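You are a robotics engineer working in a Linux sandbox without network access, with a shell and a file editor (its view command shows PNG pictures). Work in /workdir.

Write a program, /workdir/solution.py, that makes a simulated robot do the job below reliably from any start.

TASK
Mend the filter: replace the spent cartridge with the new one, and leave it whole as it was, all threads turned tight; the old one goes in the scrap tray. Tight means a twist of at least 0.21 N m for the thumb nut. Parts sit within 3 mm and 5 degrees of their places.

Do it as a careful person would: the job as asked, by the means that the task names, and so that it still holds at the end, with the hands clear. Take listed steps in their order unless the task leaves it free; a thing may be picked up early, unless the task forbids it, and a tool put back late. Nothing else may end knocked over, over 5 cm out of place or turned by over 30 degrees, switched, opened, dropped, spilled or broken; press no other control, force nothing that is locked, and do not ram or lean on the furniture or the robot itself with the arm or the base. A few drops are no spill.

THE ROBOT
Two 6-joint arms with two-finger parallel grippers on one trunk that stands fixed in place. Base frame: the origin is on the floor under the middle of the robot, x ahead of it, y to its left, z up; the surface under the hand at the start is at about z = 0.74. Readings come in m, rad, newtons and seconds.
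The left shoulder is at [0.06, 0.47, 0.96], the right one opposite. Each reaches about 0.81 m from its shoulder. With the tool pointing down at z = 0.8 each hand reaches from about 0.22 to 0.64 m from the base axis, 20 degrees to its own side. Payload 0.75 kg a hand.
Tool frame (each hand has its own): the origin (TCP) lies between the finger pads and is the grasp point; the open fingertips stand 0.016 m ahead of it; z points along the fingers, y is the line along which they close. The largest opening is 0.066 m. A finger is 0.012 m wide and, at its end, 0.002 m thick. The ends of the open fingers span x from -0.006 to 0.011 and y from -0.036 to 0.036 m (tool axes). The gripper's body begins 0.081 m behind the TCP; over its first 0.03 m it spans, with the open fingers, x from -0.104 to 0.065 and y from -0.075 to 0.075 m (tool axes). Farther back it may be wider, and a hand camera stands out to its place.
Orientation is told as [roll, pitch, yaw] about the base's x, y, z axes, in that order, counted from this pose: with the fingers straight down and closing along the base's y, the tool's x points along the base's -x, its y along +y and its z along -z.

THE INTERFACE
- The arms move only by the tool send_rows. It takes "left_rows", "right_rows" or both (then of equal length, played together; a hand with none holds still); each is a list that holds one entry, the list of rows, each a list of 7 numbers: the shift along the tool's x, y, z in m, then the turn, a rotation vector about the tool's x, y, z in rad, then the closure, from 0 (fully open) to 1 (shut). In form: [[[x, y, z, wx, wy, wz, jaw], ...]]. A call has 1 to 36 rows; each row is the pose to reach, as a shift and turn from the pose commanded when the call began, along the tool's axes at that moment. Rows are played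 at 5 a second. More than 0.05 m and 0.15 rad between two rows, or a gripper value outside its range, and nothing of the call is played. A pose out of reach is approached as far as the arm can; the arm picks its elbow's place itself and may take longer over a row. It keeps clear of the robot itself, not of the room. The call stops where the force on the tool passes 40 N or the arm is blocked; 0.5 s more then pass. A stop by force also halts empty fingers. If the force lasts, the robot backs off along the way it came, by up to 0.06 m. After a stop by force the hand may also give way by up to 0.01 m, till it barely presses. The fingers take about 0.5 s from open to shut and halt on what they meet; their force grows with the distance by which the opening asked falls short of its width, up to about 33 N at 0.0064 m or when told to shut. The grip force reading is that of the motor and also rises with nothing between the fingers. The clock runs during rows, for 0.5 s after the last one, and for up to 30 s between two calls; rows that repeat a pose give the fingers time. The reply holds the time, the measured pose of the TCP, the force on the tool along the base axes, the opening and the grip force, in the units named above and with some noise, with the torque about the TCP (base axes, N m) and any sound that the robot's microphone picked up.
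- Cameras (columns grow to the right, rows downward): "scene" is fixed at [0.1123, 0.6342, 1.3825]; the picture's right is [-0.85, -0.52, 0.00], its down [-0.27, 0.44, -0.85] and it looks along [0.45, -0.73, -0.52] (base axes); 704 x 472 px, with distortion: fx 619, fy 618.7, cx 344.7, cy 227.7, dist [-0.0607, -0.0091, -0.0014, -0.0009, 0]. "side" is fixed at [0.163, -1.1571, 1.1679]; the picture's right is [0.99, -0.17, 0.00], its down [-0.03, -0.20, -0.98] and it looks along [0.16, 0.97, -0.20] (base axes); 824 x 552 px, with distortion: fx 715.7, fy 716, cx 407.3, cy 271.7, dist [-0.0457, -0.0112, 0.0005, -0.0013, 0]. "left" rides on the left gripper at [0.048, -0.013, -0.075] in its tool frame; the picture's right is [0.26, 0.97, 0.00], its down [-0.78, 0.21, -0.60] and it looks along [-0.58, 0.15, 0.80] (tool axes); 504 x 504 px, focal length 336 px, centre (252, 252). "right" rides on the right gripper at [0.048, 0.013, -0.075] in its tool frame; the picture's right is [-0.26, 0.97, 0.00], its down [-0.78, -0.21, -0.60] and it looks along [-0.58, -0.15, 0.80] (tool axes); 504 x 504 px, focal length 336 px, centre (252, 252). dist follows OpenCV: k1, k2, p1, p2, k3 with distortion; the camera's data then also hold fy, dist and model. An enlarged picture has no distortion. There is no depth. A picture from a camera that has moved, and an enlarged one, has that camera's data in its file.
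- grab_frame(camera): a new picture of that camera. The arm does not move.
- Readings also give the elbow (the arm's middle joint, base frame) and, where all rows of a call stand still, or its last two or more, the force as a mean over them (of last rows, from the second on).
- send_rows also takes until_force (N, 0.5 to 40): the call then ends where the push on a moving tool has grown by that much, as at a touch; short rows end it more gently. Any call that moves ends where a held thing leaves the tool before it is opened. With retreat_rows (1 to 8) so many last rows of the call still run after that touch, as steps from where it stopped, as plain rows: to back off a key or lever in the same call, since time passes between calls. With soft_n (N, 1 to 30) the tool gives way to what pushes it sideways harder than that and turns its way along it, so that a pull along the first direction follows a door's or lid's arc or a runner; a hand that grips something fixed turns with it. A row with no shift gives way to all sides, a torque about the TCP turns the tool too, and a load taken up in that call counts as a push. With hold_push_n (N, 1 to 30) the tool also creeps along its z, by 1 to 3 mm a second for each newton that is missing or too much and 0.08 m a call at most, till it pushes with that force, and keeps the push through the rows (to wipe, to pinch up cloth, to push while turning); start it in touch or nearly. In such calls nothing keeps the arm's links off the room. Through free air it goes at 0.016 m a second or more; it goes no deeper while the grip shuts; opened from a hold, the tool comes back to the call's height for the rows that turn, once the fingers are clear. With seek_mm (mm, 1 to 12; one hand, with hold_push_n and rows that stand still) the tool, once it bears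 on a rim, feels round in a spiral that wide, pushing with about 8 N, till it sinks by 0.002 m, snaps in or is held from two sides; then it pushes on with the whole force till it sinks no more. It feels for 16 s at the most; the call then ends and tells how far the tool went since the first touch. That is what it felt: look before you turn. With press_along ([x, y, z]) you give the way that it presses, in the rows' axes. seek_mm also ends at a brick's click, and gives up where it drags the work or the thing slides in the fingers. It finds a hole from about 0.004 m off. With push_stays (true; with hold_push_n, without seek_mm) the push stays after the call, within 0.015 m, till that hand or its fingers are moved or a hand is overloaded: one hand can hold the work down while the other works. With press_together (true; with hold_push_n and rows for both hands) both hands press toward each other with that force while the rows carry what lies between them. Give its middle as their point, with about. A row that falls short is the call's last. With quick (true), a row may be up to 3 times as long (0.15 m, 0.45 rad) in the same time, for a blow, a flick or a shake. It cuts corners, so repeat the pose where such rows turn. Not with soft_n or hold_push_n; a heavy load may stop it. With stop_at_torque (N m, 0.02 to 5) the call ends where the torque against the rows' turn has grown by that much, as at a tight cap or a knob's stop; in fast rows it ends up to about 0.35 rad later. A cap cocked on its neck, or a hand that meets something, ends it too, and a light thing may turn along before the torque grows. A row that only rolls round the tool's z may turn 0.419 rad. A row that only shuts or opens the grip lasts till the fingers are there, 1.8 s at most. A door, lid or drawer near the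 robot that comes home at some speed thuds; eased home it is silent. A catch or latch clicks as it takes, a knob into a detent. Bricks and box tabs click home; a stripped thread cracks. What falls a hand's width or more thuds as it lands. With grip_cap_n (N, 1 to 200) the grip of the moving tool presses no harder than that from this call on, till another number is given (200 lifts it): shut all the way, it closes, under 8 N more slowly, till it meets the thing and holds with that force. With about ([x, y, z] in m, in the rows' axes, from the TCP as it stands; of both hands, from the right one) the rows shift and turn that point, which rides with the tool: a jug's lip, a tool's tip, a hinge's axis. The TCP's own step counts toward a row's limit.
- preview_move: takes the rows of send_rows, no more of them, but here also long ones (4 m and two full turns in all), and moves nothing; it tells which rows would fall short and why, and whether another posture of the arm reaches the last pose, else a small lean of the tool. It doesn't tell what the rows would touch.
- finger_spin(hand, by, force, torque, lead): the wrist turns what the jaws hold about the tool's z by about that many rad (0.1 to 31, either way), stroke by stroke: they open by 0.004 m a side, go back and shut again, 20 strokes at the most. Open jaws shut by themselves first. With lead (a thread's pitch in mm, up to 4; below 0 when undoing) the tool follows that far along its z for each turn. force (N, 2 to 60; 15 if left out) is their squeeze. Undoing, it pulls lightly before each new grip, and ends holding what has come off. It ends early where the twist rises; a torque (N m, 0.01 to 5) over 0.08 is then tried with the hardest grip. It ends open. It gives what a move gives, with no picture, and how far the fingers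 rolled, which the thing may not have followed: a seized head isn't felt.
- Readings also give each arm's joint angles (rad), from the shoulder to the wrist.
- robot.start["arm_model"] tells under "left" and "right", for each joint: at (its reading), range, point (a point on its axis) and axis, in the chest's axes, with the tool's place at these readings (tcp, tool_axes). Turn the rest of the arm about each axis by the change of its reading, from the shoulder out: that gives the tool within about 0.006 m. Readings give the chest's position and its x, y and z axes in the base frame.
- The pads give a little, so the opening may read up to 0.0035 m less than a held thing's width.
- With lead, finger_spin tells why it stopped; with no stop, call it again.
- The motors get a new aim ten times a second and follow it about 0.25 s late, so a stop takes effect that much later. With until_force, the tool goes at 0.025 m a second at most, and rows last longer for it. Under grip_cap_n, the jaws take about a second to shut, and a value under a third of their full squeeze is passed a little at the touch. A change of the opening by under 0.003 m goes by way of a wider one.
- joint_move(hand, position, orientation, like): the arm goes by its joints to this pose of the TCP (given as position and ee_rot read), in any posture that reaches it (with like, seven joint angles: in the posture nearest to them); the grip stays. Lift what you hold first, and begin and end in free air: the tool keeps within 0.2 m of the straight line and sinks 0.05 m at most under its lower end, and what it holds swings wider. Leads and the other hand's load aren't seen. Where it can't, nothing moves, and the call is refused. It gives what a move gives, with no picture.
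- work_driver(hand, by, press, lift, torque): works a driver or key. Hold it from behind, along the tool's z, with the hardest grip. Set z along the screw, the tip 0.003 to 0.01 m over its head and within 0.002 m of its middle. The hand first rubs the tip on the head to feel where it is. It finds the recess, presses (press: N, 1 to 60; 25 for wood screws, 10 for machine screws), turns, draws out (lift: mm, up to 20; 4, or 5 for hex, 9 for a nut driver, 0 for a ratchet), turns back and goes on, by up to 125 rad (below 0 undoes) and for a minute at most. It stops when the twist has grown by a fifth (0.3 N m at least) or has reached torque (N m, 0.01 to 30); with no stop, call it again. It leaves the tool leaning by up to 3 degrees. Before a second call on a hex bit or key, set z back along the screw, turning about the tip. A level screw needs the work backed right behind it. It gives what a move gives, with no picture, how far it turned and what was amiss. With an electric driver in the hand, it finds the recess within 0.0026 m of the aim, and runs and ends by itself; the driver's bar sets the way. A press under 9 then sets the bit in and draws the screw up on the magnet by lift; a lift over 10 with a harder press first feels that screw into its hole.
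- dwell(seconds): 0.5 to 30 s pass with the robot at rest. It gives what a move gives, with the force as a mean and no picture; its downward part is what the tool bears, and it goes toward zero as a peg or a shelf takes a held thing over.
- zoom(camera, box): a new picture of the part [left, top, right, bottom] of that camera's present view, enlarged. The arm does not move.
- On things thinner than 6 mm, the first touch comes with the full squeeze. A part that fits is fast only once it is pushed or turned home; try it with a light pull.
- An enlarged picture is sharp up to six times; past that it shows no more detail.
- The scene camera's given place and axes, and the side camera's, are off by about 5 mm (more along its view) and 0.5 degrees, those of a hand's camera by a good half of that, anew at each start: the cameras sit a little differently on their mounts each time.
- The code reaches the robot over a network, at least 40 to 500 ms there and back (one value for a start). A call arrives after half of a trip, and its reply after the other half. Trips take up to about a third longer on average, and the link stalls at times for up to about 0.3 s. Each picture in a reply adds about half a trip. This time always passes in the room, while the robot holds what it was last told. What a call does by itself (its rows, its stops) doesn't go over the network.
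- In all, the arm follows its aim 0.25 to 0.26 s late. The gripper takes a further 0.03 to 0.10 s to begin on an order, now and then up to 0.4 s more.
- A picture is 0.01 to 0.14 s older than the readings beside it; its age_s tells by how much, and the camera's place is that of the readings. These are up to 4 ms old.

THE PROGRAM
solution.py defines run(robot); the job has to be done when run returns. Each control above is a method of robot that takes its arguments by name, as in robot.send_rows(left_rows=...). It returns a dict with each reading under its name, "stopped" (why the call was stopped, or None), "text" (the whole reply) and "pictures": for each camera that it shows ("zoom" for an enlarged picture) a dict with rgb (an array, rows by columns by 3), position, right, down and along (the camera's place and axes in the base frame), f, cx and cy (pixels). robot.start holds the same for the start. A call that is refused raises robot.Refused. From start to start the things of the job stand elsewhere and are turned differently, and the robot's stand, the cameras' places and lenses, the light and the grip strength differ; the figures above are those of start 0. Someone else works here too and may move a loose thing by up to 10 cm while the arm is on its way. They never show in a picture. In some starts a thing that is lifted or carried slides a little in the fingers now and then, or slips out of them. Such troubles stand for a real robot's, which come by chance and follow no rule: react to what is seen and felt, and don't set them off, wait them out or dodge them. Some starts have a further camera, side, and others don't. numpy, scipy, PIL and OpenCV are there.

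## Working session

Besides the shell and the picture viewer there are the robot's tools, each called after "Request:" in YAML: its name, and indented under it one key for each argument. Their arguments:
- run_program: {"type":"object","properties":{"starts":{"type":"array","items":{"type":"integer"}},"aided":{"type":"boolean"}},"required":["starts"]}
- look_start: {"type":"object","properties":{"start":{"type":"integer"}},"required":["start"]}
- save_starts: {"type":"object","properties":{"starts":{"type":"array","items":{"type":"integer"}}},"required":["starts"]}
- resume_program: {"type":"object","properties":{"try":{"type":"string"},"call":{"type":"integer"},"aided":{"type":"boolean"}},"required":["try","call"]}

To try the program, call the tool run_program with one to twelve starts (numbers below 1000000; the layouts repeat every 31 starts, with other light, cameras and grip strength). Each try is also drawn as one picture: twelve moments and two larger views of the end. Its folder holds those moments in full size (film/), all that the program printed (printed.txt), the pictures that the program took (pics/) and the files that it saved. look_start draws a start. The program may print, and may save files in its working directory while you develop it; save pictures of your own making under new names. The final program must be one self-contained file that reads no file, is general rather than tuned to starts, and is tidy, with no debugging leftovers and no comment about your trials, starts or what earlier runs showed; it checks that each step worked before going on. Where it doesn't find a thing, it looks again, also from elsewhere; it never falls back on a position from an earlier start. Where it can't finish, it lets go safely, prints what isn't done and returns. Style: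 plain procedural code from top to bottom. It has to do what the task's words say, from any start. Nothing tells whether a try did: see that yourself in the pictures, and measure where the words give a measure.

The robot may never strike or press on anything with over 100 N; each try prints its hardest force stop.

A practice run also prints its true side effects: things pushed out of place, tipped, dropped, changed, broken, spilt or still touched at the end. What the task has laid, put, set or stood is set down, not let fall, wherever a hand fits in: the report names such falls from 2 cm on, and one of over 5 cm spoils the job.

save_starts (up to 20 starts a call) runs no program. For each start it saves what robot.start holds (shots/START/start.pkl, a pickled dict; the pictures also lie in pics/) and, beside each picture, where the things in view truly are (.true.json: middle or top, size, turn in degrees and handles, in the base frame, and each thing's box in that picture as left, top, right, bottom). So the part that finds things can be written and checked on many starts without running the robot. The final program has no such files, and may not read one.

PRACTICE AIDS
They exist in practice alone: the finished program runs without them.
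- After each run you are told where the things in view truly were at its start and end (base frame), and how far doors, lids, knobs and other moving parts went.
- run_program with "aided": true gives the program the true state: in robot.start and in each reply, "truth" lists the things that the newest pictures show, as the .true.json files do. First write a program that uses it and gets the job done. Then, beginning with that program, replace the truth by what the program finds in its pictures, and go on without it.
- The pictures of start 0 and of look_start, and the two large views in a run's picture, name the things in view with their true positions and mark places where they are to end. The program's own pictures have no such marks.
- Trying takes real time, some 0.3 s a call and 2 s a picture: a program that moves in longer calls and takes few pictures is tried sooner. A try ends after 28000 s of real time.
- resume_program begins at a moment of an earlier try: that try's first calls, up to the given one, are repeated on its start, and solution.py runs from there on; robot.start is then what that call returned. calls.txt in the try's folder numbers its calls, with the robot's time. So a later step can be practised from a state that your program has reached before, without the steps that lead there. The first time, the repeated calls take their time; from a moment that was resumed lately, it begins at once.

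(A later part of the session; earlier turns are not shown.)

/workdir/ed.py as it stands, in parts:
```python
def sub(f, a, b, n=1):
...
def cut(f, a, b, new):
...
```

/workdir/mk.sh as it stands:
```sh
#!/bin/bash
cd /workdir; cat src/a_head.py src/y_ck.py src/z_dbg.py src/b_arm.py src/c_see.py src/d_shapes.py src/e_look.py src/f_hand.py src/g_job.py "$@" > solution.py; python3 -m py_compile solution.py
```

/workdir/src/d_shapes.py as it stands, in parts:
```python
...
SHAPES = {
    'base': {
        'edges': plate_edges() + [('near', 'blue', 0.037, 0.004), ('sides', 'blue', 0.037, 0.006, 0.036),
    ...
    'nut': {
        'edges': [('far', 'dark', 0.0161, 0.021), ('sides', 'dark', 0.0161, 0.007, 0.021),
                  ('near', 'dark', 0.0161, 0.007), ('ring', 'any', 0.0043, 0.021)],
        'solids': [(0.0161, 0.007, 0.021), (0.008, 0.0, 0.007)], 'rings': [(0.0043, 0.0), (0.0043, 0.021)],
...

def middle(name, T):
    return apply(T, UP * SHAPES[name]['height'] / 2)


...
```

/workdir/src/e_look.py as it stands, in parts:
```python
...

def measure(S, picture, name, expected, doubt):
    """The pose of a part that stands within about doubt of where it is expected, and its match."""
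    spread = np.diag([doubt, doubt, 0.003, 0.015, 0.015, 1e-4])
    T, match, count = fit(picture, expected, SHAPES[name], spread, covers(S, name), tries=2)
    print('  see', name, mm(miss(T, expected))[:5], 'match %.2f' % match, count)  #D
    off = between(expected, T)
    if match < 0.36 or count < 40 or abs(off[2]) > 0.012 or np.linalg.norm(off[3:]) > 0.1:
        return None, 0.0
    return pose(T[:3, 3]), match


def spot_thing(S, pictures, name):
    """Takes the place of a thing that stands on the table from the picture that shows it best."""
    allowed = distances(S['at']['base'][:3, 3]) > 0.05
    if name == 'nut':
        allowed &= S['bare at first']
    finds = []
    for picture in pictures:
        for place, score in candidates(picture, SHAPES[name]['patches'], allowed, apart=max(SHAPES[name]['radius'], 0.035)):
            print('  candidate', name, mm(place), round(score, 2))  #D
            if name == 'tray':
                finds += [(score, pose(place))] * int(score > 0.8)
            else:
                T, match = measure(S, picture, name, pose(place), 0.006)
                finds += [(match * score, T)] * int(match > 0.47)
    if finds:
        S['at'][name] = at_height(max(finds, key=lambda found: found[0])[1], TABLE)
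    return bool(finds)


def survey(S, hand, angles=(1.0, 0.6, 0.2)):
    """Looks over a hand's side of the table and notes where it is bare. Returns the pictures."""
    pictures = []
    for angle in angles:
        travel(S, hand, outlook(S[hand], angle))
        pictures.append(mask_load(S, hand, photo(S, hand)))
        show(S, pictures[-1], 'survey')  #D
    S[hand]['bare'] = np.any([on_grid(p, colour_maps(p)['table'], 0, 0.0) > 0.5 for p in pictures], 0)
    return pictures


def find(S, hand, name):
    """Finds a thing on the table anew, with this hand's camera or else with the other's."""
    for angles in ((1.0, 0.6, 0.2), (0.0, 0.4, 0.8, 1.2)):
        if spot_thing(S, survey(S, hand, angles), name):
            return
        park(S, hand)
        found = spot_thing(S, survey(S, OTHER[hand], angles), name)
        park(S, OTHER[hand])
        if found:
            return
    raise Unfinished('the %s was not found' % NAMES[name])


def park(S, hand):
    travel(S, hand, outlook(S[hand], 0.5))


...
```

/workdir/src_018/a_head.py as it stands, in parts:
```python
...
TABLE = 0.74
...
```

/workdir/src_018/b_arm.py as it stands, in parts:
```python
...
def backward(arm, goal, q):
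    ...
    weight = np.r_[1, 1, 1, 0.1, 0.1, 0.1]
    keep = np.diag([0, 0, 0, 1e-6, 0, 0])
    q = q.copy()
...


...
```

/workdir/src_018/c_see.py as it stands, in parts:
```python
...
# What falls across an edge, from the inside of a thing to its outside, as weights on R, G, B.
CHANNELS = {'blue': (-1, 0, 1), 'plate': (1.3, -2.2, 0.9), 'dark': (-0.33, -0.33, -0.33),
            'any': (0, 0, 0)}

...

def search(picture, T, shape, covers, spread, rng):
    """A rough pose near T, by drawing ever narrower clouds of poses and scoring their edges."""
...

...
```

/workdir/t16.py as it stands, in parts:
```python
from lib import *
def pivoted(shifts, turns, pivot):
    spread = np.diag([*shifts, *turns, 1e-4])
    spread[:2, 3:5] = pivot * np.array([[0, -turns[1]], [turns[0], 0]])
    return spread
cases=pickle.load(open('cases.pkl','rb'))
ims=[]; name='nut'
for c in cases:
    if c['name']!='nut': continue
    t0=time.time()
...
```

```bash
cd /workdir && export OPENBLAS_NUM_THREADS=1; python3 - <<'E'
from ed import *
# ---- seeing
sub('c_see.py',"""CHANNELS = {'blue': (-1, 0, 1), 'plate': (1.3, -2.2, 0.9), 'dark': (-0.33, -0.33, -0.33),
            'any': (0, 0, 0)}""","""CHANNELS = {'blue': (-1, 0, 1), 'plate': (1.3, -2.2, 0.9), 'dark': (-0.33, -0.33, -0.33),
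            'black': (0, -0.3, -0.7), 'any': (0, 0, 0)}""")
sub('d_shapes.py',"""[('far', 'dark', 0.0161, 0.021), ('sides', 'dark', 0.0161, 0.007, 0.021),
                  ('near', 'dark', 0.0161, 0.007),""","""[('far', 'black', 0.0161, 0.021), ('sides', 'black', 0.0161, 0.007, 0.021),
                  ('near', 'black', 0.0161, 0.007),""")
sub('d_shapes.py',"""def middle(name, T):""",'''def shape_seen(picture, name, T):
    """The shape by which a part at T is best followed in a picture."""
    eye = apply(inverse(T), picture['pose'][:3, 3])
    return SHAPES[name] if eye[2] > SHAPES[name]['height'] + 0.02 else all_round(name)


def middle(name, T):''')
sub('c_see.py',"""def search(picture""",'''def pivoted(shifts, turns, pivot):
    """The spread of a round thing that may shift, and turn about the point at pivot on its axis."""
    spread = np.diag([*shifts, *turns, 1e-4])
    spread[:2, 3:5] = pivot * np.array([[0, -turns[1]], [turns[0], 0]])
    return spread


def search(picture''')
# ---- arms
sub('b_arm.py',"keep = np.diag([0, 0, 0, 1e-6, 0, 0])","keep = np.diag([0, 0, 0, 1e-4, 0, 0])")
# ---- looking
cut('e_look.py',"def measure(","def survey(",'''def measure(S, picture, name, expected, doubt):
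    """The pose of a part that is within about doubt of where it is expected, and its match."""
    height, standing = SHAPES[name]['height'], lean(expected) < 0.01
    if standing:
        spread = pivoted([doubt, doubt, 0.003], [0.015, 0.015], 0.0)
    else:
        spread = pivoted([0.003, doubt, doubt], [min(1.6 * doubt / height, 0.2)] * 2, height / 2)
    T, match, count = fit(picture, expected, shape_seen(picture, name, expected), spread, covers(S, name), tries=2)
    print('  see', name, mm(miss(T, expected))[:5], 'match %.2f' % match, count, 'lean %.2f low %.3f' % (lean(T), lowest(name, T) - TABLE))  #D
    if standing:
        likely, T = abs(T[2, 3] - expected[2, 3]) < 0.012 and lean(T) < 0.1, pose(T[:3, 3])
    else:
        likely = lowest(name, T) > TABLE - 0.01
    return (T, match) if likely and match > 0.36 and count > 40 else (None, 0.0)


def nut_posture(S, picture, place, angles):
    """The pose that best suits a close picture of the nut resting on a place, upright or leant by one of the angles."""
    finds = []
    for angle in (0.0, *angles):
        free = np.sin(angle) > 0.01
        spread = pivoted([0.003] * 3, [0.25 if free else 0.02, 0.1 if free else 0.02], SHAPES['nut']['height'] / 2)
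        for yaw in np.arange(8 if free else 1) * np.pi / 4:
            T, match, count = fit(picture, resting('nut', place, angle, yaw), all_round('nut'), spread,
                                  covers(S, 'nut'), tries=2)
            if match > 0.38:
                finds.append(((match - 0.3) * count * (1 if angle else 1.15), T if angle else pose(T[:3, 3])))
    print('  posture', [(int(m), round(float(lean(T)), 2)) for m, T in sorted(finds, key=lambda f: -f[0])[:6]])  #D
    return max(finds, key=lambda found: found[0], default=(0, None))[1]


def open_ground(S, name):
    """The cells of the table on which a thing may have come to rest within the hands' reach."""
    from_filter = distances(S['at']['base'][:3, 3])
    allowed = (from_filter > 0.045) & (np.minimum(*(distances(S[hand]['points'][1]) for hand in HANDS)) < 0.68)
    if name == 'nut':
        # Other small black things lie on the table, on ground that never was bare.
        allowed &= (cv2.erode(S['bare'].astype(np.uint8), np.ones((5, 5), np.uint8)) > 0) | (from_filter < 0.13)
    return allowed


def spot_thing(S, pictures, name):
    """Takes the place of a thing that stands on the table from the picture that shows it best."""
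    shape, finds = SHAPES[name], []
    least_score, least_match = {'tray': (0.8, 0.0), 'nut': (0.88, 0.38)}.get(name, (0.5, 0.47))
    for picture in pictures:
        for place, score in candidates(picture, shape['patches'], open_ground(S, name),
                                       apart=max(shape['radius'], 0.035)):
            print('  candidate', name, mm(place), round(score, 2))  #D
            if score > least_score:
                T, match = (pose(place), 1.0) if name == 'tray' else measure(S, picture, name, pose(place), 0.006)
                finds += [(match * score, T)] * int(match > least_match)
    if finds:
        S['at'][name] = at_height(max(finds, key=lambda found: found[0])[1], TABLE)
    return bool(finds)


def spot_fallen(S, pictures, name):
    """Takes the pose of a long part that lies on its side from the picture that shows it best."""
    finds = []
    for picture in pictures if 'colours' in SHAPES[name] else ():
        guesses = [(score, resting(name, place, np.pi / 2, yaw)) for yaw in np.arange(16) * np.pi / 8
                   for place, score in candidates(picture, lying_patches(name, yaw), open_ground(S, name), 2)]
        for score, guess in sorted(guesses, key=lambda guess: -guess[0])[:8]:
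            T, match = measure(S, picture, name, guess, 0.008)
            finds += [(match * score, T)] * int(match * score > 0.4)
    if finds:
        S['at'][name] = max(finds, key=lambda found: found[0])[1]
    return bool(finds)


''')
sub('e_look.py',"""> 0.5 for p in pictures], 0)
""","""> 0.5 for p in pictures], 0)
    S['bare'] = S['bare'] | S[hand]['bare']
""")
cut('e_look.py',"def find(S","def park(",'''def find(S, hand, name):
    """Finds a thing on the table anew, with this hand's camera or else with the other's too."""
    for angles in ((1.0, 0.6, 0.2), (0.0, 0.4, 0.8, 1.2)):
        pictures = survey(S, hand, angles)
        if spot_thing(S, pictures, name):
            return
        park(S, hand)
        more = survey(S, OTHER[hand], angles)
        park(S, OTHER[hand])
        if spot_thing(S, more, name) or spot_fallen(S, pictures + more, name):
            return
    raise Unfinished('the %s was not found' % NAMES[name])


''')
E
cat > t18.py <<'E'
from lib import *
import builtins
cases=pickle.load(open('cases.pkl','rb'))
st=pickle.load(open('shots/0/start.pkl','rb'))
def pp(p0):
    p=prepare(p0); p['pose']=p0['pose']; p['masked']=p0['masked']; return p
print=lambda *a,**k:None
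for c in cases:
    name=c['name']; t0=time.time()
    P=[pp(p) for p in c['pics']]
    S={'at':dict(c['pics'][0]['things']),'bare':np.any([on_grid(p, colour_maps(p)['table'], 0, 0.0) > 0.5 for p in map(pp,c['first'])], 0)}
    for h in HANDS: S[h]=make_arm(st,h)
    how='stand' if spot_thing(S,P[:2],name) or spot_thing(S,P[2:],name) else 'fallen' if spot_fallen(S,P,name) else None
    T=S['at'].get(name)
    builtins.print(c['run'][9:],name,c['truth']['tilt'],how,how and (np.round((middle(name,T)-c['centre'])*1e3).astype(int).tolist(),int(np.degrees(lean(T)))),'%.0fs'%(time.time()-t0),end=' | ',flush=True)
E
python3 t18.py
```

```text
  candidate bell [450.0, 162.5, 740.0] 0.66
  see bell [2.9, 2.8, 1.0, 5.9, -8.4] match 0.56 130 lean 0.01 low 0.001
  candidate bell [445.0, 165.0, 740.0] 0.87
  see bell [9.5, -3.7, -0.4, 12.2, -7.7] match 0.60 239 lean 0.01 low -0.001
  candidate bell [426.7, 195.0, 740.0] 0.5
  see bell [-10.6, -9.8, 0.7, -0.3, -3.6] match 0.13 238 lean 0.00 low 0.001
0 bell 0 stand ([7, 8, 0], 0) 0s |   candidate new [360.0, 127.5, 740.0] 0.71
  see new [5.0, -0.4, 0.5, 2.2, -17.9] match 0.69 340 lean 0.02 low 0.000
  candidate new [555.0, -40.0, 740.0] 0.56
  see new [-13.7, -12.9, -1.9, -10.6, 2.7] match 0.17 333 lean 0.01 low -0.002
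  candidate new [350.0, 395.0, 740.0] 0.54
  see new [15.4, -3.6, 1.7, 17.8, 8.9] match 0.16 164 lean 0.02 low 0.001
  candidate new [560.0, 300.0, 740.0] 0.74
  see new [-5.7, -14.0, -3.1, -0.1, -5.1] match 0.14 344 lean 0.01 low -0.003
  candidate new [612.5, 310.0, 740.0] 0.67
  see new [4.5, 9.8, 1.3, -27.5, 2.9] match 0.17 344 lean 0.03 low 0.001
  candidate new [523.0, 292.0, 740.0] 0.58
  see new [0.4, -1.5, -0.7, -1.0, -0.1] match 0.17 342 lean 0.00 low -0.001
0 new 0 stand ([6, 6, 0], 0) 1s |   candidate nut [510.0, 107.5, 740.0] 0.8
  candidate nut [528.0, 142.0, 740.0] 0.57
  candidate nut [495.0, 145.0, 740.0] 0.56
  candidate nut [450.0, 255.0, 740.0] 1.0
  see nut [-2.9, -0.4, -1.3, 0.5, 0.5] match 0.66 117 lean 0.00 low -0.001
  candidate nut [493.0, 107.0, 740.0] 0.81
  candidate nut [475.0, 87.5, 740.0] 0.78
10 nut 0 stand ([2, 4, 0], 0) 0s |   candidate bell [423.8, 315.0, 740.0] 0.58
  see bell [-0.6, -0.6, -0.3, -6.9, -4.0] match 0.34 125 lean 0.01 low -0.001
  candidate bell [445.0, 320.0, 740.0] 0.95
  see bell [2.3, 4.4, -0.6, 1.7, 4.6] match 0.63 238 lean 0.00 low -0.001
10 bell 0 stand ([2, 4, 0], 0) 0s |   candidate spent [285.0, 25.8, 740.0] 1.0
  see spent [7.1, -12.6, -3.0, -5.2, 13.7] match 0.28 344 lean 0.01 low -0.003
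  candidate spent [280.0, 45.0, 740.0] 0.88
  see spent [4.7, -9.8, -4.3, -10.5, 1.9] match 0.21 340 lean 0.01 low -0.005
  candidate spent [347.5, -325.0, 740.0] 0.56
  see spent [2.8, 5.2, -3.3, 11.5, 7.4] match 0.17 346 lean 0.01 low -0.004
  candidate spent [280.0, -43.3, 740.0] 0.8
  see spent [-12.3, 0.5, 0.6, 5.1, 12.2] match 0.20 342 lean 0.01 low 0.000
  candidate spent [290.0, -62.5, 740.0] 0.64
  see spent [-11.5, -1.6, -2.2, 0.3, -9.8] match 0.16 340 lean 0.01 low -0.002
  candidate spent [300.0, -402.5, 740.0] 0.6
  see spent [-0.3, 5.4, -0.8, -5.2, 2.9] match 0.11 216 lean 0.01 low -0.001
  candidate spent [340.0, -415.0, 740.0] 1.0
  see spent [-10.8, -8.2, -1.3, 5.9, -49.4] match 0.26 336 lean 0.05 low -0.002
  candidate spent [375.0, -412.5, 740.0] 0.79
  see spent [-9.4, 3.8, 1.1, -3.0, -2.0] match 0.21 336 lean 0.00 low 0.001
  candidate spent [315.0, -440.0, 740.0] 0.63
  see spent [14.1, -7.3, -1.6, -10.3, -19.3] match 0.22 338 lean 0.02 low -0.002
  see spent [-5.2, 6.2, 1.1, -10.7, -4.4] match 0.67 344 lean 1.58 low 0.000
  see spent [2.2, 2.4, 0.3, -12.2, -5.0] match 0.67 397 lean 1.56 low 0.000
  see spent [-19.1, -11.3, -10.6, -152.6, 0.0] match 0.54 397 lean 1.42 low -0.010
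  see spent [17.2, 16.9, 0.9, -12.7, -0.0] match 0.67 344 lean 1.58 low -0.000
  see spent [20.0, 22.5, -8.0, -114.7, -115.1] match 0.21 397 lean 1.41 low -0.008
  see spent [-23.8, -16.6, -4.5, 60.3, 60.0] match 0.30 344 lean 1.49 low -0.004
  see spent [-10.3, 8.6, -15.3, 234.9, 97.5] match 0.33 342 lean 1.32 low -0.015
  see spent [9.4, -26.2, 8.2, 129.5, 53.8] match 0.44 394 lean 1.71 low -0.005
  see spent [-15.0, -22.1, 0.0, 4.2, -0.0] match 0.66 346 lean 1.57 low -0.000
  see spent [9.6, -15.1, 0.0, 4.6, 1.9] match 0.66 346 lean 1.58 low -0.000
  see spent [18.9, 5.6, 0.2, 4.1, 0.0] match 0.67 397 lean 1.57 low 0.000
  see spent [-4.0, 3.6, 0.0, 4.5, 1.9] match 0.67 397 lean 1.57 low 0.000
  see spent [-25.4, -1.0, -16.0, 184.8, 184.6] match 0.43 397 lean 1.31 low -0.015
  see spent [31.5, -8.1, -0.1, 4.4, 4.3] match 0.66 346 lean 1.58 low -0.001
  see spent [-4.9, 12.2, -1.7, 58.0, -24.3] match 0.27 397 lean 1.51 low -0.002
  see spent [1.9, -1.3, -0.1, 2.7, -1.1] match 0.17 344 lean 1.57 low -0.000
  see spent [-1.7, 1.7, 7.4, 0.1, -64.3] match 0.44 400 lean 1.51 low 0.007
  see spent [-15.6, 8.4, 13.5, 0.2, -60.7] match 0.42 344 lean 1.63 low 0.008
  see spent [-3.5, 20.0, -5.6, 20.1, -48.2] match 0.35 312 lean 1.52 low -0.006
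  see spent [0.4, -21.8, -5.4, -3.4, 7.8] match 0.28 400 lean 1.56 low -0.005
  see spent [14.4, 27.0, -2.3, 2.1, 6.2] match 0.28 337 lean 1.56 low -0.002
  see spent [-7.8, -31.8, -7.8, -1.9, -3.8] match 0.38 400 lean 1.57 low -0.008
  see spent [8.6, 6.4, 5.1, 84.6, -84.4] match 0.17 228 lean 1.69 low -0.006
  see spent [3.2, -11.9, 3.9, 31.3, -75.3] match 0.19 275 lean 1.65 low -0.004
10 spent 90 fallen ([2, 2, 1], 89) 5s |   candidate new [485.0, -27.5, 740.0] 0.6
  see new [18.7, 6.7, 2.9, -1.9, 12.6] match 0.14 344 lean 0.01 low 0.003
  candidate new [384.0, 115.0, 740.0] 0.52
  see new [-10.0, 5.0, -4.9, -1.7, -3.7] match 0.18 342 lean 0.00 low -0.005
  candidate new [407.5, 107.5, 740.0] 0.52
  see new [-1.3, -1.1, -1.0, -6.8, 8.0] match 0.16 318 lean 0.01 low -0.001
  candidate new [385.0, 255.0, 740.0] 0.8
  see new [-1.4, -3.3, 0.5, -17.8, -34.2] match 0.55 336 lean 0.04 low -0.000
  candidate new [583.9, 280.6, 740.0] 0.69
  see new [-5.0, -12.7, 2.4, -57.9, -5.9] match 0.23 342 lean 0.06 low 0.001
  candidate new [620.0, 282.5, 740.0] 0.65
  see new [0.3, -13.0, 0.6, -42.3, -0.4] match 0.19 344 lean 0.04 low -0.000
10 new 0 stand ([5, 1, 0], 0) 1s |   candidate nut [336.7, 61.7, 740.0] 1.0
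  see nut [1.7, -1.6, -2.0, 1.7, 1.0] match 0.76 128 lean 0.00 low -0.002
  candidate nut [491.0, 83.0, 740.0] 0.82
  candidate nut [492.5, 100.0, 740.0] 0.71
  candidate nut [478.3, 76.7, 740.0] 0.81
  candidate nut [452.5, 52.5, 740.0] 0.57
  candidate nut [545.0, 530.0, 740.0] 0.55
13 nut 0 stand ([0, -2, 0], 0) 0s |   candidate spent [435.0, -147.5, 740.0] 0.64
  see spent [-4.3, 3.8, 1.3, -0.3, -4.1] match 0.19 344 lean 0.00 low 0.001
  candidate spent [340.0, -360.0, 740.0] 0.51
  see spent [2.3, 6.4, -3.0, 2.5, -0.7] match 0.25 225 lean 0.00 low -0.003
  candidate spent [369.5, -442.3, 740.0] 0.51
  see spent [-0.2, -3.7, 1.8, 0.5, 0.8] match 0.31 85 lean 0.00 low 0.002
  candidate spent [455.0, -182.5, 740.0] 0.6
  see spent [-5.5, -6.0, -2.2, -3.2, -11.9] match 0.22 164 lean 0.01 low -0.002
  candidate spent [318.1, -448.1, 740.0] 0.89
  see spent [-1.6, 0.9, 6.3, -10.9, -9.8] match 0.21 336 lean 0.01 low 0.006
  candidate spent [360.0, -442.5, 740.0] 0.87
  see spent [-4.2, 6.8, 1.4, -8.0, 8.9] match 0.18 338 lean 0.01 low 0.001
  candidate spent [445.0, -192.5, 740.0] 0.77
  see spent [-1.8, -9.4, -0.5, -13.4, -7.7] match 0.21 342 lean 0.02 low -0.001
  see spent [-2.4, 32.9, -13.0, 467.7, 193.9] match 0.59 310 lean 1.07 low -0.010
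  see spent [-3.1, -4.2, 14.1, 253.6, 105.3] match 0.31 391 lean 1.85 low -0.010
  see spent [6.4, -4.5, 9.5, 125.3, -0.1] match 0.32 398 lean 1.70 low -0.002
  see spent [-1.5, 4.4, 0.7, 0.1, 0.2] match 0.25 396 lean 1.57 low 0.001
  see spent [9.0, 32.4, -15.0, 474.7, 0.2] match 0.53 334 lean 1.11 low -0.013
  see spent [-29.3, 15.9, -13.3, 361.8, 362.1] match 0.59 308 lean 1.06 low -0.010
  see spent [-4.8, 1.3, -10.9, 230.5, 0.0] match 0.30 184 lean 1.34 low -0.010
  see spent [3.9, 5.8, 9.6, 194.1, 80.4] match 0.43 302 lean 1.78 low -0.009
  see spent [1.8, -17.5, -1.6, -0.0, 14.7] match 0.24 188 lean 1.56 low -0.002
  see spent [-3.8, 2.6, -3.1, 47.6, -47.4] match 0.16 190 lean 1.50 low -0.003
  see spent [8.9, -9.1, 4.0, 28.2, -67.8] match 0.20 204 lean 1.64 low -0.003
  see spent [6.3, -10.3, -6.8, 53.3, -128.7] match 0.28 211 lean 1.43 low -0.007
  see spent [0.9, 1.7, 2.6, -0.2, 61.8] match 0.20 310 lean 1.63 low -0.003
  see spent [2.5, -11.9, 15.0, 229.6, 230.0] match 0.09 325 lean 1.90 low -0.014
  see spent [3.9, -29.8, -1.7, -22.8, -54.8] match 0.19 315 lean 1.51 low -0.002
  see spent [2.6, 9.5, 10.9, 193.9, 80.6] match 0.24 316 lean 1.78 low -0.008
  see spent [-2.1, -2.3, -1.0, 0.0, -37.8] match 0.44 397 lean 1.53 low -0.001
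  see spent [3.5, 8.0, 1.1, 148.6, 0.0] match 0.43 316 lean 1.42 low 0.001
  see spent [-12.6, -2.8, -6.9, 0.0, -38.6] match 0.42 344 lean 1.61 low -0.011
  see spent [6.9, -7.0, -8.5, -207.6, -0.0] match 0.38 344 lean 1.36 low -0.008
  see spent [-9.8, 6.9, -13.2, 329.4, 136.3] match 0.47 400 lean 1.21 low -0.012
  see spent [-1.9, -9.1, 1.5, 17.5, -42.0] match 0.23 400 lean 1.62 low -0.003
  see spent [6.6, -10.4, 20.5, 331.7, 137.4] match 0.48 400 lean 1.93 low -0.011
  see spent [15.7, 8.8, 5.5, -51.5, -124.3] match 0.21 344 lean 1.70 low -0.007
13 spent 63 fallen ([-126, -274, -17], 87) 5s |   candidate new [367.5, 295.0, 740.0] 0.84
  see new [0.0, -0.3, 0.7, -8.3, -2.4] match 0.61 340 lean 0.01 low 0.000
  candidate new [395.0, 315.0, 740.0] 0.59
  see new [-0.9, -8.6, 1.5, -1.2, 10.6] match 0.15 340 lean 0.01 low 0.001
  candidate new [360.0, 192.5, 740.0] 0.57
  see new [-4.1, -5.0, -3.4, -5.9, 6.1] match 0.17 340 lean 0.01 low -0.004
  candidate new [366.3, 296.3, 740.0] 0.92
  see new [4.3, 0.2, -1.0, -2.1, -32.0] match 0.52 332 lean 0.03 low -0.002
  candidate new [686.7, 281.3, 740.0] 0.71
  see new [5.1, -18.1, 3.5, -36.0, -0.3] match 0.24 344 lean 0.04 low 0.003
  candidate new [660.0, 282.5, 740.0] 0.71
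  see new [-9.0, -15.2, -4.8, 1.7, -8.2] match 0.12 344 lean 0.01 low -0.005
13 new 0 stand ([0, -1, 0], 0) 1s |   see bell [3.4, -8.3, 8.6, 59.3, -143.4] match 0.44 240 lean 1.73 low -0.007
  see bell [-2.7, -0.4, 3.4, 9.0, 21.6] match 0.14 281 lean 1.59 low 0.001
  see bell [-19.8, 0.7, -11.7, 0.1, -266.5] match 0.35 279 lean 1.31 low -0.011
  see bell [6.7, -28.5, 0.6, 11.1, -11.1] match 0.64 240 lean 1.59 low -0.001
  see bell [28.7, -0.3, 4.7, 10.6, 10.8] match 0.29 209 lean 1.59 low 0.003
  see bell [-19.5, 25.4, 7.6, 60.8, -147.0] match 0.23 117 lean 1.73 low -0.008
  see bell [-8.2, 23.6, 13.6, 0.1, -246.2] match 0.43 241 lean 1.81 low -0.010
  see bell [-9.4, 5.5, -0.6, 7.9, 19.5] match 0.16 144 lean 1.55 low -0.001
  see bell [1.6, -9.3, -2.2, 9.2, 8.7] match 0.18 282 lean 1.56 low -0.002
  see bell [2.7, 1.2, 4.7, -39.6, -95.2] match 0.14 197 lean 1.67 low -0.006
  see bell [1.1, 0.7, 2.2, -14.5, 35.4] match 0.17 110 lean 1.61 low -0.002
  see bell [2.2, -2.1, -0.7, 28.5, -11.6] match 0.13 213 lean 1.54 low -0.001
  see bell [2.5, -6.7, -6.1, 78.5, 32.6] match 0.18 232 lean 1.49 low -0.006
  see bell [8.0, 5.7, 0.3, 25.9, -25.8] match 0.25 279 lean 1.53 low 0.000
  see bell [3.8, -21.3, -14.6, 247.3, 0.0] match 0.30 196 lean 1.32 low -0.014
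  see bell [-2.7, -1.4, -0.5, 7.8, 7.8] match 0.13 60 lean 1.56 low -0.001
  see bell [0.7, -6.2, 2.4, -0.2, 128.3] match 0.28 246 lean 1.70 low -0.010
  see bell [-6.8, -15.7, 1.4, -3.0, 7.1] match 0.33 225 lean 1.58 low 0.001
  see bell [4.4, 15.3, 7.3, 68.7, 165.6] match 0.23 242 lean 1.75 low -0.010
  see bell [-12.4, -9.6, 14.0, 204.3, -84.5] match 0.19 261 lean 1.79 low -0.008
  see bell [1.6, 19.6, -0.4, -21.3, 21.2] match 0.17 215 lean 1.60 low -0.003
  see bell [-15.3, -26.0, -2.0, -67.7, -68.1] match 0.32 279 lean 1.48 low -0.002
  see bell [-5.8, -1.3, 8.0, 157.7, -0.1] match 0.12 268 lean 1.73 low -0.008
  see bell [-17.5, -17.0, 5.3, 21.6, -52.3] match 0.26 189 lean 1.63 low -0.000
  see bell [-1.1, -0.0, -1.0, 24.6, 24.5] match 0.14 240 lean 1.54 low -0.001
  see bell [-14.7, -8.7, -6.4, -96.2, -96.2] match 0.33 243 lean 1.43 low -0.006
  see bell [1.5, 12.3, 0.0, 64.8, 26.6] match 0.29 277 lean 1.64 low -0.007
  see bell [23.4, 3.6, 1.4, -29.8, -29.8] match 0.34 279 lean 1.53 low 0.001
  see bell [-12.4, -13.3, 15.5, 101.9, 246.1] match 0.32 247 lean 1.84 low -0.010
  see bell [-6.4, -4.4, -8.2, 88.9, 36.6] match 0.25 240 lean 1.47 low -0.008
  see bell [0.0, 0.2, 2.1, -21.6, 21.6] match 0.16 223 lean 1.60 low -0.001
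  see bell [6.9, -4.5, 11.8, -140.0, 140.0] match 0.18 198 lean 1.77 low -0.008
18 bell 90 fallen ([3, -1, 0], 90) 4s |   candidate spent [369.2, -334.2, 740.0] 0.8
  see spent [-10.0, 2.2, -0.7, 12.9, -1.1] match 0.22 342 lean 0.01 low -0.001
  candidate spent [364.3, -302.9, 740.0] 0.79
  see spent [-0.5, -1.7, -2.5, -15.6, 6.8] match 0.23 340 lean 0.02 low -0.003
  candidate spent [374.0, -328.5, 740.0] 0.95
  see spent [-5.3, 11.0, -1.6, 15.3, 1.1] match 0.23 332 lean 0.02 low -0.002
  candidate spent [372.5, -350.0, 740.0] 0.95
  see spent [-3.2, -1.5, 2.3, 11.3, -2.4] match 0.18 334 lean 0.01 low 0.002
  candidate spent [358.0, -248.0, 740.0] 0.81
  see spent [-8.5, -4.1, -1.1, -15.5, 14.5] match 0.19 346 lean 0.02 low -0.002
  candidate spent [353.3, -213.3, 740.0] 0.67
  see spent [-2.2, 9.9, -4.7, -2.1, 11.0] match 0.15 344 lean 0.01 low -0.005
  candidate spent [367.5, -285.0, 740.0] 0.55
  see spent [-17.1, 14.2, -2.5, 2.7, 9.2] match 0.17 346 lean 0.01 low -0.003
  see spent [1.3, -5.5, -2.6, -84.9, 0.0] match 0.51 397 lean 1.49 low -0.003
  see spent [-3.4, 9.0, 5.6, -86.7, 0.1] match 0.47 346 lean 1.66 low -0.002
  see spent [22.9, 7.8, 13.0, -133.3, 55.4] match 0.44 302 lean 1.71 low -0.000
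  see spent [23.9, -8.9, -7.8, -202.5, -84.1] match 0.29 381 lean 1.35 low -0.007
  see spent [4.8, -12.9, 5.6, 22.4, -9.3] match 0.28 304 lean 1.60 low 0.003
  see spent [6.2, 7.3, 7.1, -214.5, -88.4] match 0.25 324 lean 1.80 low -0.014
  see spent [-2.5, 3.4, 2.8, -52.9, -52.9] match 0.24 279 lean 1.65 low -0.004
  see spent [-3.4, 2.0, 0.2, -79.0, -79.2] match 0.18 397 lean 1.46 low 0.000
  see spent [-1.4, 10.1, 5.1, -7.1, 0.0] match 0.55 312 lean 1.58 low 0.004
  see spent [-1.7, -3.1, 4.5, -5.9, 0.0] match 0.54 312 lean 1.56 low 0.004
  see spent [22.5, 8.8, 5.3, -13.7, 5.8] match 0.54 316 lean 1.59 low 0.004
  see spent [22.4, -4.3, 4.7, -1.7, -0.6] match 0.55 312 lean 1.57 low 0.005
  see spent [-5.1, -11.9, -10.5, -176.9, 73.2] match 0.48 384 lean 1.38 low -0.010
  see spent [-8.1, 0.5, -3.4, 48.6, 21.3] match 0.45 339 lean 1.52 low -0.003
  see spent [21.6, 4.3, 3.4, -75.9, 75.9] match 0.18 398 lean 1.68 low -0.007
  see spent [15.5, -2.3, 2.5, 69.4, -0.0] match 0.36 312 lean 1.64 low -0.004
  see spent [-3.0, -9.4, 1.5, -4.9, -0.0] match 0.50 397 lean 1.57 low 0.002
  see spent [0.9, -2.5, -3.6, 25.1, 0.0] match 0.51 344 lean 1.55 low -0.004
  see spent [2.6, 23.8, -7.0, 17.8, 0.0] match 0.52 344 lean 1.55 low -0.007
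  see spent [-0.7, 15.0, -2.6, -13.2, -0.0] match 0.50 397 lean 1.56 low -0.003
  see spent [17.0, -12.0, 10.1, 115.6, 48.2] match 0.29 394 lean 1.70 low -0.001
  see spent [-2.2, -2.5, -1.5, 22.9, 9.5] match 0.15 344 lean 1.55 low -0.002
  see spent [10.7, -1.8, -8.1, 124.3, 51.7] match 0.32 344 lean 1.44 low -0.008
  see spent [11.6, 0.5, 17.8, 283.8, 118.2] match 0.36 388 lean 1.88 low -0.009
18 spent 90 fallen ([1, -6, 1], 90) 5s |   candidate new [296.7, 58.3, 740.0] 0.85
  see new [0.9, -4.3, 1.5, 0.0, -5.2] match 0.75 344 lean 0.01 low 0.001
  candidate new [340.0, -165.0, 740.0] 0.69
  see new [-7.0, 5.2, -3.7, 7.1, 6.2] match 0.19 340 lean 0.01 low -0.004
< truncated lines 215-678 >
...tch 0.44 344 lean 1.74 low -0.007
  see spent [8.4, -2.6, -0.9, 9.1, -3.8] match 0.25 344 lean 1.58 low -0.002
  see spent [-12.5, 14.1, -15.3, 162.8, 67.3] match 0.46 397 lean 1.40 low -0.015
  see spent [21.7, -6.6, -5.4, 116.1, -48.4] match 0.31 397 lean 1.45 low -0.005
  see spent [5.1, 11.7, -11.8, -232.2, 232.5] match 0.21 342 lean 1.24 low -0.011
  see spent [11.5, -18.4, -10.1, 153.9, -63.7] match 0.23 397 lean 1.41 low -0.010
  see spent [-4.8, 8.8, -3.6, -56.7, -136.9] match 0.17 397 lean 1.42 low -0.003
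  see spent [-3.0, -5.0, -6.5, 0.1, 14.4] match 0.34 400 lean 1.59 low -0.008
  see spent [25.5, -2.3, 10.2, -94.4, -227.5] match 0.19 344 lean 1.82 low -0.012
  see spent [-0.5, 1.0, 0.7, -0.0, -14.6] match 0.19 344 lean 1.59 low -0.001
  see spent [8.4, 3.5, 0.2, 13.0, -13.0] match 0.17 340 lean 1.55 low 0.000
  see spent [-19.8, -10.5, -5.6, 7.3, -16.8] match 0.21 398 lean 1.59 low -0.007
  see spent [4.4, 14.8, -9.0, 12.3, -29.9] match 0.25 400 lean 1.54 low -0.009
  see spent [-1.8, -17.4, 8.4, 126.5, -126.6] match 0.14 398 lean 1.75 low -0.008
5 spent 90 fallen ([22, -2, -4], 88) 5s |   candidate new [342.5, 192.5, 740.0] 0.64
  see new [-0.0, -6.3, -4.5, -14.5, 0.5] match 0.19 338 lean 0.01 low -0.005
  candidate new [522.5, 50.0, 740.0] 0.62
  see new [22.4, 8.3, 5.2, 1.3, 12.7] match 0.15 344 lean 0.01 low 0.005
  candidate new [376.7, 195.0, 740.0] 0.61
  see new [6.2, -9.3, -0.7, -9.2, -5.7] match 0.19 335 lean 0.01 low -0.001
  candidate new [420.0, 280.0, 740.0] 0.88
  see new [0.3, 1.8, -0.5, 0.1, -44.6] match 0.58 338 lean 0.04 low -0.002
  candidate new [395.0, 205.0, 740.0] 0.68
  see new [0.1, 0.2, -1.8, -6.3, 6.6] match 0.15 340 lean 0.01 low -0.002
  candidate new [355.0, 205.0, 740.0] 0.66
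  see new [6.2, 0.5, -1.5, 5.9, -1.3] match 0.16 338 lean 0.01 low -0.002
5 new 0 stand ([-1, 7, 0], 0) 1s |   see bell [-13.5, 1.5, 6.3, -128.3, -0.0] match 0.42 187 lean 1.70 low -0.006
  see bell [7.0, 14.7, 9.3, 123.1, 123.1] match 0.24 226 lean 1.74 low -0.008
  see bell [-3.8, -1.2, 2.4, -35.8, -14.9] match 0.14 211 lean 1.61 low -0.001
  see bell [-11.6, -4.8, 3.0, 67.6, 27.7] match 0.22 236 lean 1.64 low -0.004
  see bell [14.5, 5.1, -0.3, 32.9, -33.1] match 0.27 205 lean 1.52 low -0.000
  see bell [16.0, 11.8, 8.2, -118.1, 48.8] match 0.27 167 lean 1.70 low -0.004
  see bell [9.8, 3.4, 7.2, 141.2, 58.5] match 0.30 203 lean 1.72 low -0.008
  see bell [-1.1, 0.2, -2.1, -11.3, -27.4] match 0.21 194 lean 1.54 low -0.002
  see bell [-6.7, 7.3, -1.0, -6.5, 0.0] match 0.61 188 lean 1.58 low -0.002
  see bell [-11.5, -9.9, 2.5, -38.1, -38.0] match 0.12 136 lean 1.62 low -0.003
  see bell [-38.8, -4.3, -1.4, -5.7, -2.4] match 0.61 188 lean 1.58 low -0.002
  see bell [0.4, -24.8, 15.6, 105.0, -252.3] match 0.23 164 lean 1.84 low -0.011
  see bell [5.8, 18.0, 2.0, 62.2, 62.5] match 0.38 131 lean 1.66 low -0.007
  see bell [35.3, -6.5, -0.2, -7.2, 3.0] match 0.61 188 lean 1.58 low -0.001
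  see bell [-0.5, -19.1, 3.7, 27.4, 27.5] match 0.36 110 lean 1.61 low -0.000
  see bell [14.2, -7.7, -10.0, -0.2, 247.0] match 0.21 153 lean 1.32 low -0.009
  see bell [1.3, 0.0, -0.2, 5.5, 5.8] match 0.24 170 lean 1.58 low -0.001
  see bell [-0.5, 15.1, 2.0, 18.9, 46.3] match 0.27 226 lean 1.62 low -0.003
  see bell [7.0, -12.3, 9.3, 139.3, 139.5] match 0.14 216 lean 1.77 low -0.010
  see bell [-4.9, 4.9, -16.3, -294.6, -122.2] match 0.28 194 lean 1.25 low -0.015
  see bell [-18.3, -1.8, 5.0, -123.7, -0.0] match 0.32 279 lean 1.69 low -0.007
  see bell [-27.7, -23.4, -20.4, 320.7, 133.2] match 0.28 281 lean 1.23 low -0.019
  see bell [-18.2, -0.1, -1.8, 17.3, 0.3] match 0.23 190 lean 1.59 low -0.004
  see bell [1.1, 8.4, -8.0, 82.3, 82.2] match 0.18 265 lean 1.45 low -0.008
  see bell [2.8, -20.1, 4.8, -48.6, 117.3] match 0.24 277 lean 1.70 low -0.008
  see bell [-13.1, 12.7, 9.0, -153.0, 153.0] match 0.31 277 lean 1.79 low -0.012
  see bell [1.3, -4.2, 10.8, -113.5, 273.1] match 0.27 275 lean 1.86 low -0.018
  see bell [3.7, 18.8, 16.8, 0.3, 332.6] match 0.37 277 lean 1.90 low -0.015
  see bell [-4.8, -2.1, -0.8, -21.2, -8.8] match 0.19 251 lean 1.55 low -0.001
  see bell [3.0, -9.6, 12.7, -186.2, 77.3] match 0.35 279 lean 1.77 low -0.007
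  see bell [1.1, 8.1, 5.5, 68.5, 165.0] match 0.34 281 lean 1.75 low -0.012
  see bell [6.4, 5.4, -6.1, 78.4, -0.1] match 0.44 281 lean 1.49 low -0.006
8 bell 90 fallen ([1, 1, -1], 90) 5s |   candidate spent [395.0, -177.5, 740.0] 0.76
  see spent [-3.2, -0.1, 0.1, 2.8, 19.9] match 0.20 340 lean 0.02 low -0.000
  candidate spent [400.0, -145.0, 740.0] 0.59
  see spent [-9.1, -17.2, -2.9, 8.7, -11.5] match 0.27 340 lean 0.01 low -0.003
  candidate spent [407.5, -191.2, 740.0] 0.86
  see spent [-5.9, 0.1, -1.4, -10.9, 5.2] match 0.25 340 lean 0.01 low -0.002
  candidate spent [320.0, -490.0, 740.0] 0.85
  see spent [-10.8, -12.8, 0.2, -1.7, -2.3] match 0.33 207 lean 0.00 low 0.000
  candidate spent [347.5, -490.0, 740.0] 0.85
  see spent [-2.7, -10.9, -0.6, 1.7, -4.7] match 0.25 236 lean 0.00 low -0.001
  candidate spent [395.0, -130.0, 740.0] 0.92
  see spent [-8.2, 3.1, -2.5, -1.6, 8.8] match 0.18 344 lean 0.01 low -0.003
  candidate spent [385.0, -95.0, 740.0] 0.77
  see spent [-6.5, -1.4, 0.9, -1.3, 17.0] match 0.22 346 lean 0.02 low 0.001
  candidate spent [395.0, -165.0, 740.0] 0.7
  see spent [-4.6, 17.4, -3.5, -11.4, 12.2] match 0.19 344 lean 0.02 low -0.004
  see spent [7.8, -2.5, 7.7, -192.5, -0.0] match 0.57 223 lean 1.76 low -0.010
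  see spent [11.9, -14.5, 6.5, 155.5, -0.0] match 0.53 146 lean 1.73 low -0.008
  see spent [21.0, -18.8, -5.1, -73.4, -30.2] match 0.50 220 lean 1.49 low -0.005
  see spent [1.9, -4.8, 4.1, -67.5, -67.5] match 0.28 283 lean 1.67 low -0.005
  see spent [3.9, 1.6, -9.5, -133.0, 54.7] match 0.34 314 lean 1.43 low -0.009
  see spent [-12.7, -0.9, 6.7, -170.3, -70.4] match 0.57 223 lean 1.75 low -0.010
  see spent [30.9, -9.8, -4.7, -76.9, -76.7] match 0.32 287 lean 1.46 low -0.005
  see spent [6.4, -5.4, 1.0, 34.4, 14.1] match 0.22 312 lean 1.61 low -0.002
  see spent [-3.2, 3.0, 16.6, -298.2, -0.1] match 0.53 397 lean 1.87 low -0.010
  see spent [-2.1, -15.7, -12.2, -298.2, 0.0] match 0.57 344 lean 1.27 low -0.011
  see spent [-0.9, -0.0, 2.1, 16.1, 6.7] match 0.24 398 lean 1.55 low 0.002
  see spent [-0.7, -1.6, -0.2, 40.7, -16.8] match 0.20 397 lean 1.53 low -0.000
  see spent [17.8, -5.5, -2.6, -0.0, 52.8] match 0.30 319 lean 1.52 low -0.003
  see spent [7.2, -0.3, 4.8, 154.3, 63.8] match 0.35 314 lean 1.74 low -0.010
  see spent [-2.2, -5.8, -1.5, 0.1, -9.3] match 0.37 305 lean 1.56 low -0.002
  see spent [3.5, -13.0, 3.3, 58.5, 141.1] match 0.24 349 lean 1.72 low -0.011
  see spent [8.3, 6.4, -4.1, 89.8, -0.1] match 0.35 344 lean 1.48 low -0.004
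  see spent [-6.6, 2.8, 1.0, 7.1, -0.2] match 0.35 397 lean 1.58 low 0.000
  see spent [25.7, -28.7, -8.3, -224.4, -92.9] match 0.54 400 lean 1.33 low -0.008
  see spent [-9.9, 12.1, -16.3, 278.8, 115.1] match 0.32 342 lean 1.27 low -0.015
  see spent [-0.6, -18.7, -8.6, -242.6, 0.2] match 0.54 400 lean 1.33 low -0.008
  see spent [1.8, -6.2, 12.6, -240.8, 0.0] match 0.60 344 lean 1.81 low -0.009
  see spent [2.9, 5.2, 8.1, 166.5, 69.4] match 0.35 394 lean 1.75 low -0.008
  see spent [-14.9, -13.4, 12.7, -226.3, -93.7] match 0.60 344 lean 1.81 low -0.009
8 spent 75 fallen ([7, -17, -14], 103) 5s |   candidate new [285.0, 157.5, 740.0] 0.81
  see new [1.9, 0.5, 0.4, -3.4, 0.1] match 0.62 338 lean 0.00 low 0.000
  candidate new [520.0, 0.0, 740.0] 0.59
  see new [-0.9, -18.3, 2.0, -15.1, 19.4] match 0.23 333 lean 0.02 low 0.001
  candidate new [335.0, 407.5, 740.0] 0.54
  see new [3.7, 18.2, 2.3, -4.1, -2.2] match 0.20 88 lean 0.00 low 0.002
  candidate new [592.5, 185.0, 740.0] 0.67
  see new [-16.6, -10.4, -4.4, -3.9, -5.3] match 0.11 344 lean 0.01 low -0.005
  candidate new [644.0, 183.0, 740.0] 0.67
  see new [1.3, 0.4, -0.6, -6.0, 3.8] match 0.16 346 lean 0.01 low -0.001
  candidate new [675.0, 180.0, 740.0] 0.57
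  see new [-1.0, -0.0, -0.3, -1.5, 1.1] match 0.15 344 lean 0.00 low -0.000
8 new 0 stand ([0, 1, 0], 0) 1s |   candidate bell [366.3, 97.5, 740.0] 0.68
  see bell [7.9, -4.2, 0.6, 7.0, -11.1] match 0.61 239 lean 0.01 low 0.000
9 bell 0 stand ([8, 7, 0], 0) 0s |   candidate spent [398.3, -196.7, 740.0] 0.54
  see spent [6.0, -12.9, -0.2, 25.6, 0.1] match 0.39 118 lean 0.03 low -0.001
  candidate spent [405.0, -235.0, 740.0] 0.88
  see spent [2.8, -15.4, -0.3, 50.5, -11.4] match 0.27 338 lean 0.05 low -0.001
  candidate spent [410.0, -270.0, 740.0] 0.74
  see spent [-2.6, 15.4, -0.6, 4.2, -8.4] match 0.23 338 lean 0.01 low -0.001
  candidate spent [402.5, -200.0, 740.0] 0.66
  see spent [-3.5, 26.6, 2.8, -9.9, -3.5] match 0.14 342 lean 0.01 low 0.003
  candidate spent [415.0, -155.0, 740.0] 0.89
  see spent [-2.5, 3.8, -3.1, -6.6, -9.7] match 0.21 344 lean 0.01 low -0.003
  candidate spent [405.0, -115.0, 740.0] 0.69
  see spent [-4.0, 7.9, -3.3, -5.5, -11.7] match 0.19 346 lean 0.01 low -0.004
  candidate spent [435.0, -185.0, 740.0] 0.61
  see spent [-10.7, 5.6, -7.0, -3.4, -24.6] match 0.23 344 lean 0.02 low -0.008
  see spent [-18.7, 16.1, -1.8, -4.5, 11.0] match 0.24 223 lean 1.56 low -0.002
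  see spent [5.5, 1.0, -7.0, 88.8, -36.7] match 0.18 319 lean 1.47 low -0.007
  see spent [-21.6, 36.2, -4.2, 0.1, 58.9] match 0.34 319 lean 1.51 low -0.004
  see spent [23.7, -19.4, 9.3, -124.9, 124.8] match 0.28 123 lean 1.75 low -0.007
  see spent [9.2, 2.5, -8.3, 68.7, -0.1] match 0.41 262 lean 1.50 low -0.008
  see spent [26.9, 29.2, -4.5, -0.1, -117.3] match 0.28 381 lean 1.45 low -0.004
  see spent [-1.8, -0.7, 2.6, 49.2, 49.2] match 0.09 372 lean 1.64 low -0.004
  see spent [3.8, -7.9, 13.9, -114.4, 275.6] match 0.21 230 lean 1.87 low -0.013
  see spent [3.1, 4.1, 3.4, 29.2, 0.0] match 0.53 397 lean 1.54 low 0.003
  see spent [1.1, -16.5, -12.5, -109.6, -0.0] match 0.47 344 lean 1.46 low -0.012
  see spent [-15.5, 6.5, 1.3, 43.1, 18.0] match 0.47 312 lean 1.52 low 0.001
  see spent [13.8, -10.3, 5.6, 46.8, 19.3] match 0.46 312 lean 1.62 low 0.001
  see spent [-2.2, 0.7, 2.2, -0.0, -0.5] match 0.18 252 lean 1.57 low 0.002
  see spent [-21.7, 3.8, 8.6, 0.1, -154.5] match 0.33 137 lean 1.72 low -0.005
  see spent [16.5, 11.2, 4.1, 7.8, -3.2] match 0.18 344 lean 1.58 low 0.003
  see spent [-2.0, -2.5, 6.5, -128.7, 53.3] match 0.19 397 lean 1.71 low -0.006
  see spent [-4.0, 3.6, -23.9, 313.4, 129.7] match 0.34 340 lean 1.23 low -0.023
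  see spent [8.7, 6.6, -4.3, 30.4, -0.0] match 0.55 344 lean 1.54 low -0.004
  see spent [-8.3, -0.8, 0.2, -7.0, -0.0] match 0.54 397 lean 1.56 low 0.000
  see spent [3.4, 1.7, 1.7, 28.7, 11.9] match 0.24 397 lean 1.60 low -0.001
  see spent [-7.3, -26.2, 3.1, 0.6, -0.2] match 0.53 398 lean 1.57 low 0.003
  see spent [-6.7, -13.5, -2.7, 32.1, 13.3] match 0.55 344 lean 1.54 low -0.003
  see spent [8.6, 12.5, -0.7, -7.6, -2.9] match 0.53 398 lean 1.56 low -0.001
  see spent [2.0, 22.9, 0.9, 100.5, 100.7] match 0.29 395 lean 1.71 low -0.012
9 spent 90 fallen ([27, 4, -7], 88) 5s |   candidate new [561.7, -43.3, 740.0] 0.61
  see new [-11.7, -13.6, 0.5, -3.0, 8.4] match 0.28 337 lean 0.01 low 0.000
  candidate new [420.0, 125.0, 740.0] 0.59
  see new [-4.4, 2.3, 0.6, 2.0, 0.3] match 0.25 342 lean 0.00 low 0.001
  candidate new [440.0, 366.7, 740.0] 0.56
  see new [4.5, 14.3, 1.3, -2.6, -0.4] match 0.26 87 lean 0.00 low 0.001
  candidate new [395.0, 253.8, 740.0] 0.79
  see new [2.3, -2.1, 0.3, -7.3, -0.9] match 0.22 338 lean 0.01 low 0.000
  candidate new [402.5, 225.0, 740.0] 0.77
  see new [0.8, 5.4, 1.1, 0.4, -5.5] match 0.25 340 lean 0.01 low 0.001
  candidate new [642.0, 180.0, 740.0] 0.65
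  see new [-4.5, -23.7, 2.9, 14.3, -4.8] match 0.14 344 lean 0.02 low 0.003
  candidate new [360.0, 172.0, 740.0] 0.68
  see new [1.6, 0.2, -0.8, -0.2, 2.4] match 0.15 346 lean 0.00 low -0.001
  candidate new [613.9, 105.0, 740.0] 0.66
  see new [-2.9, -2.9, -1.3, 14.3, 5.5] match 0.14 344 lean 0.02 low -0.002
  candidate new [587.5, 90.0, 740.0] 0.65
  see new [2.2, -3.2, 0.7, 3.0, 2.3] match 0.12 344 lean 0.00 low 0.001
  candidate new [620.6, 95.0, 740.0] 0.67
  see new [-0.2, 0.3, -0.8, -4.6, -4.3] match 0.12 346 lean 0.01 low -0.001
  candidate new [651.7, -252.8, 740.0] 0.64
  see new [-7.0, -19.6, -2.8, 6.3, -4.1] match 0.28 344 lean 0.01 low -0.003
  candidate new [645.0, 125.0, 740.0] 0.62
  see new [10.3, -7.9, 1.3, -18.4, -17.7] match 0.16 346 lean 0.03 low 0.001
  see new [0.3, 6.3, -11.0, -0.0, 205.3] match 0.34 245 lean 1.37 low -0.010
  see new [6.9, 12.5, -5.9, -49.8, -120.8] match 0.22 397 lean 1.44 low -0.006
  see new [8.2, -8.5, -4.5, 0.0, -30.1] match 0.31 397 lean 1.54 low -0.004
  see new [-2.0, 18.4, -18.6, 139.8, 339.2] match 0.36 242 lean 1.20 low -0.017
  see new [2.4, -9.8, 3.4, -27.0, -65.4] match 0.23 344 lean 1.64 low -0.003
  see new [4.5, -5.0, 3.0, -0.1, -69.4] match 0.22 344 lean 1.64 low -0.003
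  see new [21.0, 9.4, -10.7, 206.7, 206.6] match 0.20 342 lean 1.28 low -0.010
  see new [-26.9, -0.3, 10.8, -219.3, -90.9] match 0.36 317 lean 1.80 low -0.010
  see new [-9.3, 4.3, -2.3, -146.7, -60.8] match 0.49 344 lean 1.73 low -0.017
  see new [13.2, -2.9, -18.0, -156.0, -64.5] match 0.52 397 lean 1.40 low -0.018
  see new [14.4, 8.9, -2.2, -162.4, -0.1] match 0.49 344 lean 1.73 low -0.017
  see new [-6.4, -12.2, -18.3, -176.5, -0.3] match 0.52 400 lean 1.40 low -0.018
  see new [11.8, -3.2, -15.5, -0.0, -259.8] match 0.39 373 lean 1.31 low -0.015
  see new [-1.0, -1.1, -1.5, 10.7, 25.9] match 0.16 344 lean 1.54 low -0.001
  see new [0.6, 7.4, 1.3, 0.0, -21.9] match 0.33 334 lean 1.59 low -0.001
  see new [-27.0, -27.4, -2.3, -3.2, -2.9] match 0.30 344 lean 1.58 low -0.003
  see new [-0.4, -13.0, -16.7, -129.2, 312.0] match 0.31 291 lean 1.23 low -0.015
  see new [10.1, 6.3, -6.5, -116.9, -48.2] match 0.21 346 lean 1.45 low -0.006
  see new [11.7, 8.6, 4.9, -49.8, -0.0] match 0.26 397 lean 1.62 low 0.000
  see new [13.8, -17.3, 18.7, 0.2, 400.9] match 0.28 394 lean 1.97 low -0.016
  see new [8.8, 6.6, -1.6, -77.0, -0.0] match 0.24 344 lean 1.49 low -0.002
  see new [-3.6, -0.1, -18.2, -0.1, 360.2] match 0.26 344 lean 1.21 low -0.017
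  see new [11.3, -5.1, -9.6, -214.7, 0.1] match 0.28 318 lean 1.36 low -0.009
  see new [-1.6, -0.8, 0.1, 0.1, -0.0] match 0.21 397 lean 1.57 low 0.000
  see new [-1.8, 0.3, 6.2, 131.8, 0.0] match 0.32 346 lean 1.70 low -0.006
  see new [7.5, -14.1, -5.5, 98.0, 0.0] match 0.40 400 lean 1.47 low -0.005
  see new [16.5, -14.8, -3.7, -45.8, 110.6] match 0.22 344 lean 1.45 low -0.004
  see new [-6.7, -21.9, 4.4, 6.6, -15.4] match 0.31 312 lean 1.59 low 0.003
  see new [32.9, -23.5, -4.1, 91.9, -37.2] match 0.38 398 lean 1.47 low -0.004
  see new [2.4, 1.2, 2.7, 62.6, -0.1] match 0.27 346 lean 1.63 low -0.003
  see new [35.7, 5.9, -4.5, 92.6, -38.2] match 0.39 400 lean 1.47 low -0.004
  see new [3.7, 4.8, -3.9, 98.4, -0.2] match 0.33 400 lean 1.47 low -0.004
9 new 90 None None 6s | 
```

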